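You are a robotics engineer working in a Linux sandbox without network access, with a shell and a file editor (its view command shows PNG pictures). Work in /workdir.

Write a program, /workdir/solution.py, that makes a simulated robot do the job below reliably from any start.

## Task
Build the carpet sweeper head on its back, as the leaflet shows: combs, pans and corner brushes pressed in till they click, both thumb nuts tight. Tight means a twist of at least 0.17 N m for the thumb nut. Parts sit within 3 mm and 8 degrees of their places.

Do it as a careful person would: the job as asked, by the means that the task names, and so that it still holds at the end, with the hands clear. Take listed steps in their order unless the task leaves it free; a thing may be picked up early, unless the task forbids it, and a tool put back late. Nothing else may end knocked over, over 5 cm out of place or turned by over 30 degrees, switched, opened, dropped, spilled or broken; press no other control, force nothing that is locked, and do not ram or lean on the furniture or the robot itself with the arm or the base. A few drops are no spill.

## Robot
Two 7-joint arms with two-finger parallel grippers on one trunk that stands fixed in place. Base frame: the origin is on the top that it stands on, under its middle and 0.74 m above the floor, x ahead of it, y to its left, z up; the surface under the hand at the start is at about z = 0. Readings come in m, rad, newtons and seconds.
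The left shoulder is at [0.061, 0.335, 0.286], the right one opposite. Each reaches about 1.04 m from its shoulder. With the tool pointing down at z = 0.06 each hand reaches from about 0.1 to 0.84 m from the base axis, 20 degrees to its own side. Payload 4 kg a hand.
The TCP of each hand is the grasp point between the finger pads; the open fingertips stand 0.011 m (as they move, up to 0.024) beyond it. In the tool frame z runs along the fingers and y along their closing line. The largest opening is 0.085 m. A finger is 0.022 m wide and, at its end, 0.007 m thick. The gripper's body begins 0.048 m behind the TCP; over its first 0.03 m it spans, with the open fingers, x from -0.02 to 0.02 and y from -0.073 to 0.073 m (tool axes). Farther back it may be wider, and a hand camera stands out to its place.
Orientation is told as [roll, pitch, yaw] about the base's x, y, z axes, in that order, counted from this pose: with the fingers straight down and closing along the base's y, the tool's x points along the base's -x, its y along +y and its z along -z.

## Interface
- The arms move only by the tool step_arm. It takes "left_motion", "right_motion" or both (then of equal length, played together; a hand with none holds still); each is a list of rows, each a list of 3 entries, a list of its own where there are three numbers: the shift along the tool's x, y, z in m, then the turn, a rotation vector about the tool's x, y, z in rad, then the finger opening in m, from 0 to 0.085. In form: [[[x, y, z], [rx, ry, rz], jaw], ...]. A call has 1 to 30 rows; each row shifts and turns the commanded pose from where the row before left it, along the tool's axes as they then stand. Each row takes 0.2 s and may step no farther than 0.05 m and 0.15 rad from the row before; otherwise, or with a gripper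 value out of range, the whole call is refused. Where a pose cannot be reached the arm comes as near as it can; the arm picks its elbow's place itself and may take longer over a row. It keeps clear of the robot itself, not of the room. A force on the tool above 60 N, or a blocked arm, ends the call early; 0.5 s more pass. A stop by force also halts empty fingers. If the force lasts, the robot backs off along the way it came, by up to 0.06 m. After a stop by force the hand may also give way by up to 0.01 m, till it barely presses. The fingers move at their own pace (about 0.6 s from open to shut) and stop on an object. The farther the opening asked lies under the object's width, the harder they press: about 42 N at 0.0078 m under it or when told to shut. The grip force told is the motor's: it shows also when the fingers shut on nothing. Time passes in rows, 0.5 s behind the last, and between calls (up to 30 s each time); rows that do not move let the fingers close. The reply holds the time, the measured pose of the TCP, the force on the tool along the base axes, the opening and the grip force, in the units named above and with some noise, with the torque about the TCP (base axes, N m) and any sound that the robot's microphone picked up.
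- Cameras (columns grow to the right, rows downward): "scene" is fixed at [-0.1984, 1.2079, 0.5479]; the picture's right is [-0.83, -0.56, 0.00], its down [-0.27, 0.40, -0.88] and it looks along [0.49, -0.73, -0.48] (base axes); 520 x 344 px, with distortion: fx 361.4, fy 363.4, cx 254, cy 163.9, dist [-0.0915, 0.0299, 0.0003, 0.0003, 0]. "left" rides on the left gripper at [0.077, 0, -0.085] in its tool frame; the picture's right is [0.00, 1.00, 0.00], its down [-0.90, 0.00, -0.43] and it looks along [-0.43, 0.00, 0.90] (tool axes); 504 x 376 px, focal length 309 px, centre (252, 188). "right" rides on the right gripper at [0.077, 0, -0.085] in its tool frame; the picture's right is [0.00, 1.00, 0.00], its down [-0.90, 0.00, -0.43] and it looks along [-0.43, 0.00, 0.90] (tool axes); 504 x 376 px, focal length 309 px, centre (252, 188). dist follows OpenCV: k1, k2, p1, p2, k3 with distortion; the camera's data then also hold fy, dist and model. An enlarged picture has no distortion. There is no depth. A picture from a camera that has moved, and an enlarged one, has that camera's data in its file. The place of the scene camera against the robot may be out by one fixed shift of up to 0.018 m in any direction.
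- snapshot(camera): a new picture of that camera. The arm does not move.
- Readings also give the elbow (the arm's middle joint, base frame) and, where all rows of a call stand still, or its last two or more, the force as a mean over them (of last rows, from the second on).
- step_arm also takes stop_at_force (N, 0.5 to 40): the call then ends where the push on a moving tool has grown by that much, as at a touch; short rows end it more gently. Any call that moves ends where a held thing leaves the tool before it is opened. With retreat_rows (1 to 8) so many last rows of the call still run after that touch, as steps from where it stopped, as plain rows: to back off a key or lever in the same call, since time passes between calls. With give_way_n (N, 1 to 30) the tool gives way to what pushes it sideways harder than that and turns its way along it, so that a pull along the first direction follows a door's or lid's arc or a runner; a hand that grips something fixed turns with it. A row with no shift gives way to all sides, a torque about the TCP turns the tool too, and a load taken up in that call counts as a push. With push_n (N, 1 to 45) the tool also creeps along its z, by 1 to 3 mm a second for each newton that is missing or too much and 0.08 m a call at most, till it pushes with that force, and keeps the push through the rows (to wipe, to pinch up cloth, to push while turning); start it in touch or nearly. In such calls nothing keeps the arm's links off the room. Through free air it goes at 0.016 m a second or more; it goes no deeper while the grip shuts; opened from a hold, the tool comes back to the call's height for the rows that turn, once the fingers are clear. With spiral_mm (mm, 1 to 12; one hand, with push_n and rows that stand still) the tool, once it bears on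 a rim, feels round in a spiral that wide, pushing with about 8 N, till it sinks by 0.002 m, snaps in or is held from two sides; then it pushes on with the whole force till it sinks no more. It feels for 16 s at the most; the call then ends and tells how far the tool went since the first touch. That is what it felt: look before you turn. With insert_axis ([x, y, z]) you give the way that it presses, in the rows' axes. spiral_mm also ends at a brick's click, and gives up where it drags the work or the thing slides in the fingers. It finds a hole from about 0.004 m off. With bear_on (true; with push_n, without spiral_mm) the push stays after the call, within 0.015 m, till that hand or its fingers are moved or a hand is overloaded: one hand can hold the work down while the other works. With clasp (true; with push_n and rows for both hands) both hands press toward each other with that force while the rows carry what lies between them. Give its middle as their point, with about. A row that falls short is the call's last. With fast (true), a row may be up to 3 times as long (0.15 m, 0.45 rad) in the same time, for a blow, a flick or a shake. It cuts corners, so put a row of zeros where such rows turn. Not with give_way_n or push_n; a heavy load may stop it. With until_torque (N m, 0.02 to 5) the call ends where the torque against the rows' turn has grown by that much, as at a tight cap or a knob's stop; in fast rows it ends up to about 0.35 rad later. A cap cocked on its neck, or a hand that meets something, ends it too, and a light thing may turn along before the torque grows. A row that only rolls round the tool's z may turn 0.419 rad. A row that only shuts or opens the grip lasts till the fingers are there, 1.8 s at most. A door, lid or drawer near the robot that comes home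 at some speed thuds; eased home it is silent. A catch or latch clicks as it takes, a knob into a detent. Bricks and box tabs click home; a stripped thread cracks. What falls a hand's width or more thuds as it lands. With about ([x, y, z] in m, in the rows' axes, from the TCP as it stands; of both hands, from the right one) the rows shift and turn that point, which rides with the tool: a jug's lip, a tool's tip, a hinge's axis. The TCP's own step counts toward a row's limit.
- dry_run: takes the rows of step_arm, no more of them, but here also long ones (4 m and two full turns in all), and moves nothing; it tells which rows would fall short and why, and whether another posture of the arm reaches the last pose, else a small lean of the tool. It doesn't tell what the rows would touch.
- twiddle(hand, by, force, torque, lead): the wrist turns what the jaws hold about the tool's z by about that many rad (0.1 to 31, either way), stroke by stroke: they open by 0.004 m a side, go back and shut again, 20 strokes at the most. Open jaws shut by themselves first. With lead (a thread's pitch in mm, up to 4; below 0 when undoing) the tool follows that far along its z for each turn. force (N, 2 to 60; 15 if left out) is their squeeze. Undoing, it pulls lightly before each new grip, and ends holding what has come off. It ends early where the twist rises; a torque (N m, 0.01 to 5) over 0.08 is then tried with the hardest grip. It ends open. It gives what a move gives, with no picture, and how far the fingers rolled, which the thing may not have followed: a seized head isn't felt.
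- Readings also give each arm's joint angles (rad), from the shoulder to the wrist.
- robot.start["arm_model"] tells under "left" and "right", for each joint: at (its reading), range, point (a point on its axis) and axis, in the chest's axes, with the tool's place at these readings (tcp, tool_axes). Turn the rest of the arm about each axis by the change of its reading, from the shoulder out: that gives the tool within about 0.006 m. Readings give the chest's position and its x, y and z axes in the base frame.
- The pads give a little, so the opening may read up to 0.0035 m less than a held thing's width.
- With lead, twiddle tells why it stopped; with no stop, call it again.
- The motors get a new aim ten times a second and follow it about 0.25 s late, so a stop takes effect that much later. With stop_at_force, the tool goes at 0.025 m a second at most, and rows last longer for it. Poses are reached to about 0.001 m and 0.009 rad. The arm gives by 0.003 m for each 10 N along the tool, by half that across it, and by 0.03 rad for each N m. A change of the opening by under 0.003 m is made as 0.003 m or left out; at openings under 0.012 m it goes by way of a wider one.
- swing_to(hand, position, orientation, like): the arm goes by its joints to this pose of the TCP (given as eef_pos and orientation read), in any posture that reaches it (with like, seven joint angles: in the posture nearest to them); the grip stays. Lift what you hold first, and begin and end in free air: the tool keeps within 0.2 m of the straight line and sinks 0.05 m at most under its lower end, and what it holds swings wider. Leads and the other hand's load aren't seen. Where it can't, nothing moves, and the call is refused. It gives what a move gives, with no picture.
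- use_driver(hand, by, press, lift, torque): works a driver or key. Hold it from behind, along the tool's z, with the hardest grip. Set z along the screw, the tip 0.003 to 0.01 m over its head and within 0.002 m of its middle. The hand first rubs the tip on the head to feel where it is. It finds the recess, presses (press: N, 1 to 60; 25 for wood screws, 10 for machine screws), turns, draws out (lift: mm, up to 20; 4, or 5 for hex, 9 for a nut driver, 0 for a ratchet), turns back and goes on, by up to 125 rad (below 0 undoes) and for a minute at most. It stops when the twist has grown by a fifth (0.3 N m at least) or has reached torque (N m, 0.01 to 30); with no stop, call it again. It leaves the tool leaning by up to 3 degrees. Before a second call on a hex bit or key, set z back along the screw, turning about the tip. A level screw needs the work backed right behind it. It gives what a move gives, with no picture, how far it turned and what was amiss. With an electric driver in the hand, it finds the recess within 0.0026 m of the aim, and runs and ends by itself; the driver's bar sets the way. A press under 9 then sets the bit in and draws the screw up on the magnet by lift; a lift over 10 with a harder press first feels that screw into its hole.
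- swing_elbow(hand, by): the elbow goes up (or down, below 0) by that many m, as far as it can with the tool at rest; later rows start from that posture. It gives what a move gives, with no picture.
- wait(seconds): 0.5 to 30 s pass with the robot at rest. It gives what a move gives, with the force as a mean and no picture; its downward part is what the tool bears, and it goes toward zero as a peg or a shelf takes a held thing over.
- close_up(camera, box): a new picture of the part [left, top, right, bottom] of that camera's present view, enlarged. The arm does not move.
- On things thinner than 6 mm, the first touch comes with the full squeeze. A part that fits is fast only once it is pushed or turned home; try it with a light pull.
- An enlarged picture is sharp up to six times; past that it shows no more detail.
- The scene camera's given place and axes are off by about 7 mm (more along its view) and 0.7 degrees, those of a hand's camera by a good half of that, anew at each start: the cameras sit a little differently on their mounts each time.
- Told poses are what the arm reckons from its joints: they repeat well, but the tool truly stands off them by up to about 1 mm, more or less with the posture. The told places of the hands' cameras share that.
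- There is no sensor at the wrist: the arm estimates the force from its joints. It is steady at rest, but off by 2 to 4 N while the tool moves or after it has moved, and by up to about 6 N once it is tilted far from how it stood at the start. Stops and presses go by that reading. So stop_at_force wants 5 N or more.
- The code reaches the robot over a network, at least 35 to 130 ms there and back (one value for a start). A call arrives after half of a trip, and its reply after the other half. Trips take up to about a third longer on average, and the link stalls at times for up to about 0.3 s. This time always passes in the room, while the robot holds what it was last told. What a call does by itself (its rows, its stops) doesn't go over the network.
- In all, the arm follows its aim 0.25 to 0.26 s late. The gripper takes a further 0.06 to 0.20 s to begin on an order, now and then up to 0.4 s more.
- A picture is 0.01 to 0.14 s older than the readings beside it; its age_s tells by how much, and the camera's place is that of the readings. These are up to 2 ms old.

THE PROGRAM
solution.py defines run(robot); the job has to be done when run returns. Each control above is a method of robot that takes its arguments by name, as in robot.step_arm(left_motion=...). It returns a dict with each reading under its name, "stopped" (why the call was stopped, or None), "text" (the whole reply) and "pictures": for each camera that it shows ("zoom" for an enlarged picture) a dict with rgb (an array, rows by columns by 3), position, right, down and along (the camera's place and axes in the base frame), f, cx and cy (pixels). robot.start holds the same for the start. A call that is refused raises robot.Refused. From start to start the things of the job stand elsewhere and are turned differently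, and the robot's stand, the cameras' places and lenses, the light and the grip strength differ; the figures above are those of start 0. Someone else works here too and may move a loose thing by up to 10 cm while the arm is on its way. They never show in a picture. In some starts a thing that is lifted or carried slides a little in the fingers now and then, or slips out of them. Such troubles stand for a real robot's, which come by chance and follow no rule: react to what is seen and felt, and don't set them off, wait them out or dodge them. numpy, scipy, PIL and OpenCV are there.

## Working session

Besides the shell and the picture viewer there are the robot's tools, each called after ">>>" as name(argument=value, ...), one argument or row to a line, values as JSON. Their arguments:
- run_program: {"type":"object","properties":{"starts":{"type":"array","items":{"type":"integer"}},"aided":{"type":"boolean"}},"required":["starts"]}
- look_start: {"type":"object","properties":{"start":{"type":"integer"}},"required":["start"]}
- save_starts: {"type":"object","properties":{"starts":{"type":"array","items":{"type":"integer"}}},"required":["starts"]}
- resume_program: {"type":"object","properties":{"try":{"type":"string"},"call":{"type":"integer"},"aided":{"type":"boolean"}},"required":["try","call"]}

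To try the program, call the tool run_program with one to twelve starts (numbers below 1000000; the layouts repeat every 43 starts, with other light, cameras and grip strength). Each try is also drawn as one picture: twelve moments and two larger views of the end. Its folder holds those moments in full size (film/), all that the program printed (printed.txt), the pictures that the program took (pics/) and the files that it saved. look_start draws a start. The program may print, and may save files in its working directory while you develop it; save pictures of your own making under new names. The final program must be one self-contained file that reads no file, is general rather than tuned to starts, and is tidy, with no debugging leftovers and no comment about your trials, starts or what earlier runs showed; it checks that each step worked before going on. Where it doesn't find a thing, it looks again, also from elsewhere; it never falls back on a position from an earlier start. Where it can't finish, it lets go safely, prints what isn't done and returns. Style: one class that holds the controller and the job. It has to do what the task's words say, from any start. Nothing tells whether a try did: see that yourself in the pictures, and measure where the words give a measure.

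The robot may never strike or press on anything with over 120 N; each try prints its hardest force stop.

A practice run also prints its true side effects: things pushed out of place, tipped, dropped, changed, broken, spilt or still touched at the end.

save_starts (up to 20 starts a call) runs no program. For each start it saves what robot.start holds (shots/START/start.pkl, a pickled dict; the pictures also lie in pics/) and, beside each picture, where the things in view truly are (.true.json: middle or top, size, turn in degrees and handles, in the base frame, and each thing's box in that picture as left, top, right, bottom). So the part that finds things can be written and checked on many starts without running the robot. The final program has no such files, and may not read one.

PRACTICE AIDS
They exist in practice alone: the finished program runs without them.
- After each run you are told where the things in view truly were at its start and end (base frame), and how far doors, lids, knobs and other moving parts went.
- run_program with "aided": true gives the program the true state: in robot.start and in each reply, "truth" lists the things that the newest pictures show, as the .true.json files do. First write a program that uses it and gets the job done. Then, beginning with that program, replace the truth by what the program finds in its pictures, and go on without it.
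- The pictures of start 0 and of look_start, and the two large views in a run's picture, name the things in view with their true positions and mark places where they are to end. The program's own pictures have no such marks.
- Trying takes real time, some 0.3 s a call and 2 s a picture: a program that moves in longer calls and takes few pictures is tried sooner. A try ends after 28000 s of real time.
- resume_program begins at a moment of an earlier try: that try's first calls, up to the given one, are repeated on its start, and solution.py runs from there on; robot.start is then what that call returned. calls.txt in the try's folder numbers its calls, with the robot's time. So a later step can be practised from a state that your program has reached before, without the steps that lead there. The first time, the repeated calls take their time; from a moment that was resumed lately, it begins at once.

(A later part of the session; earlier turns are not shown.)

```bash
cd /workdir && cat src/6_builder.py | sed -n 420,900p
```

```text
        """Come in on a resting part, looking at it twice on the way, and grip it."""
        hand, grip = plan.hand, plan.grip
        part_tool = inv(part.frame) @ plan.frames[0] @ grip.tool

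        def locate(view):
            for thing in filter(None, (part.base, part)):
                self.track(view, thing)
            return part.frame @ part_tool

        self.shunned.append((hand, part.frame @ part_tool))
        tool = locate(self.look_from(hand, reachable(hand, part.frame @ part_tool @ shift(z=-0.115))))
        if (crowding(tool, grip.width, grip.slack, self.placed(part), LEEWAY) == np.inf
                or not self.in_reach(hand, [tool @ shift(z=-0.04), tool])):
            raise Trouble(f"the {part.kind} can't be gripped that way")
        self.stand_off(hand, grip, tool)
        tool = locate(self.look(hand))
        tumbled = part.kind not in ("wheel", "roller") and (part.propped or part.frame[2, 2] < 0.9)
        self.grip(hand, part, grip, tool)
        part.regrip = tumbled or grip.cost >= 2
        self.shunned.pop()

    def stand_off(self, hand, grip, tool):
        self.jaw[hand] = max(NARROWEST, grip.width + 2 * grip.slack)
        self.go(hand, tool @ shift(z=-0.04), pace=0.6, rest=2)

    def shut(self, hand, grip, kind):
        self.set_jaw(hand, 0)
        if abs(self.opening(hand) - grip.width) > min(0.004, 0.6 * grip.width):
            raise Trouble(f"the fingers did not shut on the {kind}")

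    def grip(self, hand, part, grip, tool):
        """Move in from the stand-off, shut the fingers on the part and measure how it lies between them."""
        self.settle(hand, tool @ shift(z=-0.04), 0.0008, 0.003)
        if self.feel(hand, tool):
            raise Trouble(f"the fingers met something at the {part.kind}")
        self.settle(hand, tool)
        self.shut(hand, grip, part.kind)
        view = self.look(hand)
        miss = inv(view.tool) @ tool
        expected = view.tool @ pose(miss[:3, 3] * (1, 0, 1), turn_of(miss) * (0, 1, 0)) @ inv(tool) @ part.frame
        blockers = self.blockers(view, part)
        guesses = [(expected, spread) for spread in ((TUMBLED,) if part.propped else (GRIPPED, TUMBLED))]
        frame, share = best_fit(part.kind, guesses, view, blockers, plumb(view.tool), margin=0.2)
        if share < 0.25:
            raise Trouble(f"the {part.kind} is not seen between the fingers")
        self.things, self.held[hand] = [thing for thing in self.things if thing is not part], part
        part.tool_part, part.width, part.slack = inv(view.tool) @ frame, grip.width, grip.slack
        part.tracing, part.base = trace(BULKS[part.kind], frame, view, blockers), None
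        part.regrip = part.propped = False

    def present_grip(self, hand):
        part = self.held[hand]
        return Record(tool=inv(part.tool_part), width=part.width, slack=part.slack)

    def give_up_hold(self, hand, frame):
        part, self.held[hand] = self.held[hand], None
        self.relocate(self.add(part), frame)

    def release(self, hand, grip):
        """Open the fingers a little and draw them back."""
        self.set_jaw(hand, max(NARROWEST, grip.width + 2 * grip.slack))
        self.back_off(hand)

    def let_go(self, hand, frame):
        """Leave the held part, which rests at that pose."""
        grip = self.present_grip(hand)
        self.give_up_hold(hand, frame)
        self.release(hand, grip)

    def deliver(self, hand):
        """Take the held part to its seat or, if this grip can't, a stage nearer."""
        part, grip, things = self.held[hand], self.present_grip(hand), self.placed()
        place = self.housing.frame @ part.goal.place
        self.park(OTHER[hand])
        if not part.regrip:
            if part.kind == "nut":
                frame, sweep = screwing_arc(hand, place, grip, things)
            else:
                frame, sweep = best_hold(hand, part.kind, place, grip, things, self.shunned, LEEWAY)[1], 0
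            if frame is not None:
                return self.insert(hand, frame, sweep)
        spot = find_relay(hand, part.kind, grip, resting(part.kind), place, things, self.overview)
        meeting = self.plan_meeting(hand, place) if spot is None else None
        if meeting:
            return self.hand_over(hand, meeting)
        for rest in TIPPED_RESTS.get(part.kind, ()) if spot is None else ():
            spot = find_relay(hand, part.kind, grip, rest, place, things, self.overview)
            if spot is not None:
                self.shunned.append((hand, spot @ grip.tool))
                break
        if spot is None:
            part.regrip = False
            raise Trouble(f"there is no way to bring the {part.kind} to its seat")
        return self.set_down(hand, spot)

    def set_down(self, hand, frame):
        part = self.held[hand]
        goal = frame @ inv(part.tool_part)
        self.travel(hand, self.aloft(hand, goal))
        if not self.feel(hand, shift(z=0.01) @ goal):
            self.settle(hand, shift(z=0.01) @ goal, 0.001, 0.003)
            self.touch_down(hand, 0.014)
        self.let_go(hand, laid_flat(part.kind, frame))

    def plan_meeting(self, giver, place):
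        """Where the other hand can take the held part in the air, by a grip that can seat it or stand it upright."""
        kind, given = self.held[giver].kind, self.present_grip(giver)
        ranked = sorted(SEATING[kind], key=lambda grip: grip.cost + min(
            best_hold(OTHER[giver], kind, place, grip, self.placed())[0], 23 + 3 * grip.tool[2, 2]))
        return next(filter(None, (find_meeting(giver, given, kind, grip, self.placed(), self.shunned)
                                  for grip in ranked[:12])), None)

    def hand_over(self, giver, meeting):
        taker, part, given, grip = OTHER[giver], self.held[giver], self.present_grip(giver), meeting.grip
        self.shunned.append((taker, meeting.taker))
        self.travel(giver, meeting.giver)
        self.travel(taker, meeting.taker @ shift(z=-0.11))
        view = self.look(taker)
        expected, blockers = self.tool(giver) @ part.tool_part, self.blockers(view, part)
        outline = align(BULKS[part.kind], expected, [view], PASSED, self.tool(giver), blockers, COLOURS[part.kind])[0]
        guesses = (expected, PASSED), (outline, np.multiply(PASSED, 0.3))
        part.frame, share = best_fit(part.kind, guesses, view, blockers, self.tool(giver))
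        if share < 0.45:
            raise Trouble(f"the {taker} hand does not see the {part.kind}")
        tool = part.frame @ given.tool @ inv(meeting.giver) @ meeting.taker
        self.stand_off(taker, grip, tool)
        self.grip(taker, part, grip, tool)
        self.held[giver] = None
        self.shunned.pop()
        self.release(giver, given)
        self.back_off(giver, 0.06, pace=1)

    def drag(self, plan):
        """Slide the housing over the table, and look where it has come to stand."""
        hand, housing = plan.hand, self.housing
        self.take(housing, plan)
        try:
            self.go(hand, plan.goal @ inv(upright(housing.frame)) @ self.tool(hand),
                    pace=0.05, rest=2, stop_at_force=25)
        finally:
            if self.held[hand]:
                self.let_go(hand, upright(self.tool(hand) @ housing.tool_part))
        self.check_housing()

    def make_room(self, cost_of):
        """Drag the housing a little if that eases a piece of work. Tells whether it did."""
        plan = find_room(self.housing, self.home, cost_of, self.placed(self.housing), self.shunned)
        if plan:
            self.drag(plan)
        return plan is not None

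    def bring_home(self):
        """Drag the housing back if the work has taken it far from where it stood."""
        if self.housing.lost:
            self.find_again(self.housing)
        self.check_housing()
        for _ in range(3):
            miss = inv(self.home) @ self.housing.frame
            if norm(miss[:2, 3]) < 0.035 and norm(turn_of(miss)) < 0.35:
                return
            plans = (drag_plan(self.housing, self.home @ pose(rest * miss[:3, 3], rest * turn_of(miss)),
                               self.placed(self.housing), self.shunned) for rest in (0, 0.3, 0.6))
            plan = next(filter(None, plans), None)
            if plan:
                self.drag(plan)
        raise Trouble("the housing is not back in its place")

    # ------------------------------------------------------------ seating parts

    def overlook(self, hand, tool):
        """A free pose a little over that one from which the camera sees the most of the housing."""
        points = apply(self.housing.frame, SHAPES["housing"].points[::8])
        poses = [shift(x, y, z) @ tool for x, y, z in product((0, -0.04, 0.04), (0, -0.04, 0.04), (0.07, 0.04))]
        poses.sort(key=lambda over: gap(over, tool) + 0.01 * strain(hand, over) - in_sight(over, points))
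        return next((over for over in poses if strain(hand, over) < np.inf and self.room(hand, over) > 0.012), tool)

    def take_aim(self, hand, entry):
        """Find the housing from above, come down to the entry pose, and measure part and housing in one picture."""
        self.travel(hand, self.overlook(hand, self.aloft(hand, entry())))
        view = self.look(hand)
        self.check_hold(hand, view)
        self.track(view, self.housing)
        self.go(hand, self.aloft(hand, entry()), entry(), pace=0.4, rest=1)
        self.settle(hand, entry(), 0.001, 0.003)
        view = self.look(hand)
        self.check_hold(hand, view)
        guesses = [(self.housing.frame, np.multiply(STAYED, doubt)) for doubt in (1, 0.4)]
        frame, share = best_fit("housing", guesses, view, self.blockers(view, self.housing))
        if share < 0.35:
            raise Trouble("the housing is not where it just was")
        self.relocate(self.housing, frame)

    def insert(self, hand, frame, sweep):
        """Put the held part into its seat, where it is to have that pose.

        If it catches, try a little aside: away from the end that got tipped up in the fingers, or else to each side.
        """
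        part, place = self.held[hand], inv(self.housing.frame) @ frame
        entry, aside = ENTRIES[part.kind][0], PROBES[0]

        def goal(height=0.0):
            return self.housing.frame @ shift(z=height) @ place @ inv(part.tool_part)

        self.shunned.append((hand, goal()))
        self.sounds = ""
        for count, probe in enumerate(PROBES):
            before = part.tool_part
            self.take_aim(hand, lambda: goal(entry))
            tipping = turn_of(part.tool_part @ inv(before))[1]
            aside = aside - (np.sign(tipping) * 1.3 * MM, 0) if count and abs(tipping) > 0.025 else probe
            if crowding(goal(), part.width, part.slack, self.placed(), LEEWAY) == np.inf:
                raise Trouble(f"the {part.kind} has slid too far in the fingers")
            if not self.in_reach(hand, [goal()]):
                raise Trouble(f"the {hand} hand does not reach the seat of the {part.kind}")
            if self.lower(hand, pose(plumb(goal())[:3, :2] @ aside) @ goal()):
                break
        else:
            part.regrip = True
            raise Trouble(f"the {part.kind} does not go into its seat")
        self.shunned.pop()
        if part.kind == "nut":
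            return self.tighten(hand, sweep)
        part.base, part.seat, spot = self.housing, part.goal, (self.tool(hand) @ part.tool_part)[:2, 3]
        self.let_go(hand, self.housing.frame @ part.seat.place)
        if part.kind in LAID_IN:
            self.confirm(hand, part)
        elif not self.clicked():
            self.press_on_top(hand, part, spot)

    def lower(self, hand, seated):
        """Lower the held part towards the tool pose at which it is seated. Tells whether it went in."""
        kind = self.held[hand].kind

        def height():
            return self.tool(hand)[2, 3] - seated[2, 3]

        for k, stage in enumerate(ENTRIES[kind]):
            if k and self.feel(hand, shift(z=stage) @ seated):
                return False
            self.settle(hand, shift(z=stage) @ seated)
        unloaded = self.touch_down(hand, height() + 0.005)
        if kind == "guard" and height() < 0.003:
            self.rub_in(hand, unloaded)
        if kind in LAID_IN:
            return abs(height()) < 0.0023
        if kind == "nut":
            if height() < 0.0115:
                self.move(hand, rest=2, push_n=5, spiral_mm=3)
                self.bear(hand, 1, unloaded)
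            return height() < 0.0078
        return (height() < 0.0065 and (self.press(hand, unloaded) or kind == "brush")) or self.clicked()

    def rub_in(self, hand, unloaded):
        """Rub the held guard to and fro, so that it slides off any hub or shoulder and lies flat under its nut."""
        self.bear(hand, 6, unloaded)
        self.move(hand, *(self.tool(hand) @ shift(y=way * 0.0025) for way in (1, -1, 1, -1, 0)), pace=0.02)
        self.bear(hand, 2, unloaded)

    def clicked(self):
        return "snap" in self.sounds or "click" in self.sounds

    def press(self, hand, unloaded):
        """Press harder and harder until the part clicks home. Tells whether it did."""
        for push in PUSHES:
            clicked = self.clicked()
            self.bear(hand, push, unloaded)
            if clicked:
                break
        self.bear(hand, 2, unloaded)
        return self.clicked()

    def press_on_top(self, hand, part, spot):
        """Press a part that slid in the fingers before it clicked, with the shut fingertips on its top."""
        self.set_jaw(hand, 0)
        tips = apply(self.tool(hand), gripper(0).fingers)
        lowest = tips[tips[:, 2] < tips[:, 2].min() + 0.0006].mean(0)
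        over = pose((*spot, part.frame[2, 3] + BULKS[part.kind].high[2] + 0.011) - lowest) @ self.tool(hand)
        self.settle(hand, over, 0.001, 0.003)
        clicked = self.press(hand, self.touch_down(hand, 0.015))
        self.back_off(hand)
        if not clicked:
            self.lose(part, "does not click home")

    def stroke(self, hand, angle, pace):
        """Turn the gripped nut, short of the wrist's stop and under a push that keeps the housing from turning along.

        Gives how far it went, and whether the torque ended it.
        """
        start, unloaded = self.tool(hand), self.force(hand)
        angle = max(0.5, min(angle, WRIST_STOP - SIDE[hand] * self.state[f"{hand}_joint angles"][6]))
        self.bear(hand, 15, unloaded)
        stopped = self.move(hand, self.tool(hand) @ spin(z=angle), pace=pace, push_n=15, until_torque=TIGHT)
        self.bear(hand, 0, unloaded)
        return turn_of(inv(start) @ self.tool(hand))[2], "torque" in (stopped or "")

    def turn_back(self, hand, nut, grip, ready):
        """Let go of the nut, turn back well over the guard, and grip anew: at the ready pose, which follows the nut."""
        self.set_jaw(hand, grip.width + 2 * grip.slack)
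        self.go(hand, shift(z=0.012) @ self.tool(hand), shift(z=0.012) @ ready, rest=1)
        frame, share = fit_edges("nut", nut.frame, [self.look(hand)], ON_STUD, [])
        if share < 0.4:
            raise Trouble("the nut is not seen on its stud")
        nut.frame[:3, 3] = frame[:3, 3]
        ready[:2, 3] = np.clip(ready[:2, 3], frame[:2, 3] - 0.002, frame[:2, 3] + 0.002)
        self.settle(hand, ready, 0.001, 0.001)
        self.shut(hand, grip, "nut")

    def tighten(self, hand, sweep):
        """Run the held nut down its stud until it bears the torque thrice in a row, or more often if that is early."""
        nut, grip, ready = self.held[hand], self.present_grip(hand), self.tool(hand)
        place = self.housing.frame @ nut.goal.place
        self.give_up_hold(hand, pose((ready @ nut.tool_part)[:3, 3]))
        ready[:3, 3], nut.lost = (*nut.frame[:2, 3], nut.goal.place[2, 3] + fingertip(grip.width) + 0.005), True
        turned, stops = self.stroke(hand, sweep, 0.6)
        while turned < 1.4 * THREAD and stops < (3 if turned > THREAD else 5):
            self.turn_back(hand, nut, grip, ready)
            angle, resisted = self.stroke(hand, 0.9, 0.25) if stops else self.stroke(hand, sweep, 0.6)
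            turned, stops = turned + angle, stops + 1 if resisted else 0
        self.release(hand, grip)
        self.relocate(self.housing, shift(*(nut.frame - place)[:2, 3]) @ self.housing.frame)
        nut.lost, nut.frame = False, self.housing.frame @ nut.goal.place
        if stops < 3:
            nut.propped, nut.frame = True, nut.frame @ FLIPS["nut"][1]
            raise Trouble("the nut spins freely, as it does when upside down")
        nut.base, nut.seat = self.housing, nut.goal
        self.confirm(hand, nut)

    def finish_nut(self, nut, seats):
        """Tighten a nut that sits on its stud already."""
        nut.goal = min(seats, key=lambda seat: gap(self.housing.frame @ seat.place, nut.frame))
        others = self.placed(nut)
        plan = best_grip("nut", [nut.frame], others, self.shunned, ways=SEATING["nut"])
        frame, sweep = screwing_arc(plan.hand, nut.frame, plan.grip, others) if plan.cost < np.inf else (None, 0)
        if frame is None:
            self.lose(nut, "is out of reach")
        self.take(nut, Record(hand=plan.hand, grip=plan.grip, frames=[frame]))
        self.tighten(plan.hand, sweep)

    def confirm(self, hand, part):
        """Look whether a part that gives no click lies in its seat."""
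        self.jaw[hand] = OPEN
        self.back_off(hand, 0.06, pace=1)
        view = self.look(hand)
        self.track(view, self.housing)
        frame, share = fit_edges(part.kind, part.frame, [view], ON_BASE, self.blockers(view, part), part.frame)
        miss = inv(part.frame) @ frame
        if share < 0.3 or norm(miss[:3, 3]) > 0.003 or norm(turn_of(miss)) > 0.12:
            self.lose(part, "does not lie in its seat")

    # ------------------------------------------------------------ the job

    def fill_a_seat(self, step):
        """Work on until one more seat of this step is filled."""
        seats = self.vacant(step)
        for _ in range(12):
            if len(self.vacant(step)) < max(len(seats), 1) or not seats:
                return
            parts = self.loose(seats[0].kind)
            lost = [thing for thing in [self.housing] + [part.base or part for part in parts] if thing.lost]
            holding = [hand for hand in HANDS if self.held[hand]]
            if lost:
                if not self.housing.lost:
                    self.check_housing()
                self.find_again(lost[0])
            elif holding:
                self.deliver(holding[0])
            elif any(part.propped for part in parts) or not self.make_room(partial(seating_cost, seats)):
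                self.fetch(seats)
        raise Trouble(f"the {seats[0].kind} gets no nearer to its seat")

    def put_down(self, hand):
        """Put down what a hand may still hold."""
        if self.held[hand]:
            self.feel(hand, shift(z=-self.tool(hand)[2, 3]) @ self.tool(hand))
            self.let_go(hand, self.tool(hand) @ self.held[hand].tool_part)

    def persist(self, tries, action, *arguments):
        """Do something, and after each trouble withdraw and begin again. Tells whether it got done."""
        for count in range(tries):
            try:
                if count:
                    self.withdraw()
                action(*arguments)
                return True
            except Trouble as trouble:
                print(f"Trouble: {trouble}.")
        return False

    def run(self):
        going = self.persist(3, self.survey)
        for step in LEAFLET:
            while going and self.vacant(step):
                going = self.persist(10, self.fill_a_seat, step)
        for hand in HANDS:
            self.persist(5, self.put_down, hand)
        if self.home is not None:
            self.persist(3, self.bring_home)
        for hand in HANDS:
            self.persist(5, self.park, hand)
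        undone = [f"{len(self.vacant(step))} x {step[0].kind}" for step in LEAFLET if self.vacant(step)]
        print(f"Not done: {', '.join(undone)}." if undone else "The sweeper head is built.")


def run(robot):
    SweeperBuilder(robot).run()
```

```bash
cd /workdir && cat dev/hook.py dev/x_log.py dev/build.py dev/slim.sh; df -h /workdir | tail -1
```

```text
# ================= dev hook
import sys as _sys, pickle as _pk, time as _tm, traceback as _tb, io as _io
_log = open('log.txt', 'w'); _out = _sys.stdout; _print = print; _N = [0, 0]; _B = [None]
np.set_printoptions(precision=2, suppress=True, linewidth=220)
def _l(*a): _print(*a, file=_log, flush=True)
def print(*a, **k): _l('#', *a)
def _who():
    f = _sys._getframe(2); n = []
    while f and f.f_code.co_name not in ('run', '_run'): n.append(f.f_code.co_name); f = f.f_back
    return '/'.join([x for x in n[::-1] if x not in ('call', 'move', 'go', 'ask', 'persist', 'fill_a_seat', 'fetch', 'deliver', 'look', 'look_from', 'fit_edges', 'measure', '<genexpr>')][-3:])
class _Robot:
    def __init__(s, r): s._r = r; s.start = r.start; s.Refused = r.Refused
    def __getattr__(s, name):
        def f(**k):
            t0 = _tm.time(); r = getattr(s._r, name)(**k); _N[0] += 1
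            if 'time' in r and 'left_eef_pos' in r:
                h = k.get('hand') or ('left' if 'left_motion' in k else 'right')
                extra = [x for x in r['text'].split('\n') if not x.startswith(('left', 'right', 'chest', 'time', 'truth')) and x]
                known = ('eef_pos', 'orientation', 'ft_force', 'mean force', 'torque', 'opening', 'grip_force', 'joint angles', 'elbow', "z of")
                extra += [x for x in r['text'].split('\n') if x.startswith(('left', 'right')) and not x.split(':')[0].endswith(known)]
                _l(f"c{_N[0]} t{r['time']:.0f} {h[0]} {_who()} n{len(k.get(h + '_motion', []))}", np.round(np.array(r[h + '_eef_pos']) * 1e3, 1), 'F', r.get(h + '_mean force', r[h + '_ft_force']),
                   f"o{r[h + '_opening'] * 1e3:.1f} g{r[h + '_grip_force']:.0f}", ' | '.join(extra)[:330])
            elif name == 'dry_run' and 'fall short' in r['text']: _l(f'c{_N[0]} dry', _who(), r['text'][:260])
            s.truth = r.get('truth')
            return r
        return f
def _state(b):
    S = [s for step in LEAFLET for s in step]; T = b.things + [x for x in b.held.values() if x]; ix = lambda L, x: None if x is None else [i for i, y in enumerate(L) if y is x][0]
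    if b.housing is None or not any(t is b.housing for t in T): return None
    return dict(T=[dict(vars(t), base=ix(T, t.base), seat=ix(S, t.seat), goal=ix(S, getattr(t, 'goal', None))) for t in T], n=len(b.things), held={h: ix(T, x) for h, x in b.held.items()},
                jaw=dict(b.jaw), mount=dict(b.mount), home=b.home, housing=ix(T, b.housing))
_lower = SweeperBuilder.lower
def _lw(b, hand, seated):
    r = _lower(b, hand, seated); print('   lower', b.held[hand].kind, r, np.round((b.tool(hand) - seated)[:3, 3] * 1e3, 1)); return r
SweeperBuilder.lower = _lw
_mv = make_view
def make_view(picture, *a):
    v = _mv(picture, *a); v.rgb = picture['rgb']; _N[1] += 1; v.id = _N[1]; v.fits = []; b = _B[0]; _flush()
    v.meta = dict(who=_who(), call=_N[0], args=a, f=picture['f'], cx=picture['cx'], cy=picture['cy'], truth=getattr(b.robot, 'truth', None),
                  things=[(t.kind, t.frame.copy()) for t in b.things], held={h: x and dict(kind=x.kind, tool_part=x.tool_part, width=x.width) for h, x in b.held.items()},
                  state=_state(b))
    _B[1:] = [v]; _l(f'c{_N[0]} view {v.id}', v.meta['who']); return v
def _flush():
    for v in _B[1:]:
        cv2.imwrite(f'v{v.id:03}.png', v.rgb[:, :, ::-1]); _pk.dump((v.meta, v.fits), open(f'v{v.id:03}.pkl', 'wb'))
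_al = align
def align(shape, frame, views, spread, about=None, blockers=(), mask=None):
    f, q = _al(shape, frame, views, spread, about, blockers, mask); w = _who(); view = views[0]
    if not any(x in w for x in ('fit_blob', 'sightings', 'refined', 'strays')):
        kind = ([k for k, s in SHAPES.items() if s is shape] + ['?'])[0]; A = pose(frame[:3, 3]) if about is None else about; d = inv(A) @ f @ inv(frame) @ A
        _l(f"   fit {kind}{'' if mask is None or kind == 'brush' else ' mask'} q{q:.2f}", np.round(d[:3, 3] * 1e3, 1), np.round(np.degrees(turn_of(d)), 1))
        if (mask is None or kind == 'brush') and kind != '?': view.fits.append((kind, f, q, edge_model(shape, f, view, f, [view.hand, *blockers], False)[0].astype(np.float32)))
    return f, q
def run(robot):
    b = _B[0] = SweeperBuilder(_Robot(robot)); t0 = _tm.time()
    try:
        if '_dev' in globals(): _dev(b)
        else: b.run()
    except Exception: _l(_tb.format_exc()); _print(_tb.format_exc()[-400:])
    _flush(); _l('END', round(_tm.time() - t0), 'cpu', round(_tm.process_time()))
    _print(''.join([x for x in open('log.txt') if x.startswith('#') and not x.startswith('#   ')][-6:])[-420:], 'real', round(_tm.time() - t0))
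# dev: log the searches against the truth (aided run)
_NAME={'comb':'brush comb','pan':'dust pan','guard':'wheel guard','nut':'thumb nut','brush':'corner brush','wheel':'sweeper wheel','roller':'brush roller','housing':'sweeper housing','rack':'rack','cradle':'cradle'}
_TR=[]
_look=SweeperBuilder.look
def _lk(b,hand):
    v=_look(b,hand); _TR.append(b.robot.truth or []); return v
SweeperBuilder.look=_lk
def _mid(t): return apply(t.frame,(BULKS[t.kind].low+BULKS[t.kind].high)/2)
def _true(b,thing,since):
    known=[_mid(t) for t in b.placed(thing) if t.kind==thing.kind]
    c=[t for L in _TR[since:] for t in L if t['name']==_NAME[thing.kind] and all(norm(np.array(t['centre'])-k)>.012 for k in known)]
    return min(c,key=lambda t:norm(np.array(t['centre'])-_mid(thing)),default=None)
_ex=SweeperBuilder.examine
def _exa(b,kind,point):
    o=_ex(b,kind,point); print('   EXAM',kind,'views',_N[1]-2,np.round(point*1e3),'->',np.round(_mid(o)*1e3),f'q{o.quality:.2f}'); return o
SweeperBuilder.examine=_exa
_fa=SweeperBuilder.find_again
def _find(b,thing):
    n=len(_TR); v0=_N[1]+1; ok=False
    try: _fa(b,thing); ok=True
    finally:
        t=_true(b,thing,n)
        print('FOUND' if ok else 'NOTFOUND',thing.kind,f'v{v0}-{_N[1]}','prop' if thing.propped else thing.base.kind if thing.base else 'table','zrow',np.round(thing.frame[2,:3],2),
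              t and (np.round((_mid(thing)-t['centre'])*1e3).tolist(),t['centre'][2],t.get('tilt')))
SweeperBuilder.find_again=_find
import glob,sys
s=''.join(open(f).read().rstrip('\n')+'\n\n\n' for f in sorted(glob.glob('/workdir/src/[0-9]*.py'))).rstrip('\n')+'\n'
if 'final' not in sys.argv:
    s+=open('/workdir/dev/hook.py').read()
    for f in sys.argv[1:]: s+='\n'+open(f).read()
compile(s,'solution.py','exec'); open('/workdir/solution.py','w').write(s); print(len(s.splitlines()),'lines')
#!/bin/bash
rm -rf /workdir/runs/*/pics; du -sh /workdir/runs
/dev/vda        252G  4.2G   77G   6% /
```

```bash
cd /workdir && rm -rf runs/043_* runs/046_* runs/045_start1{37,39,40,45,50,59,61,63,66,67} && python3 dev/build.py dev/x_log.py && python3 dev/lint.py; rm -rf /tmp/src_047; cp -r src /tmp/src_047
```

```text
2236 lines
unused arg taking_cost housing
['# ---------------------------------------------------------------- poses', '# ---------------------------------------------------------------- solids', '# ---------------------------------------------------------------- the kit', '# ---------------------------------------------------------------- pictures', '# ---------------------------------------------------------------- finding things', '# ---------------------------------------------------------------- reach', '# ---------------------------------------------------------------- clearance', '# ---------------------------------------------------------------- grasps', '# ---------------------------------------------------------------- the job', '# ------------------------------------------------------------ moving', '# ------------------------------------------------------------ what is where', '# ------------------------------------------------------------ seeing', '#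 ------------------------------------------------------------ handling parts', '# ------------------------------------------------------------ seating parts', '# ------------------------------------------------------------ the job']
```

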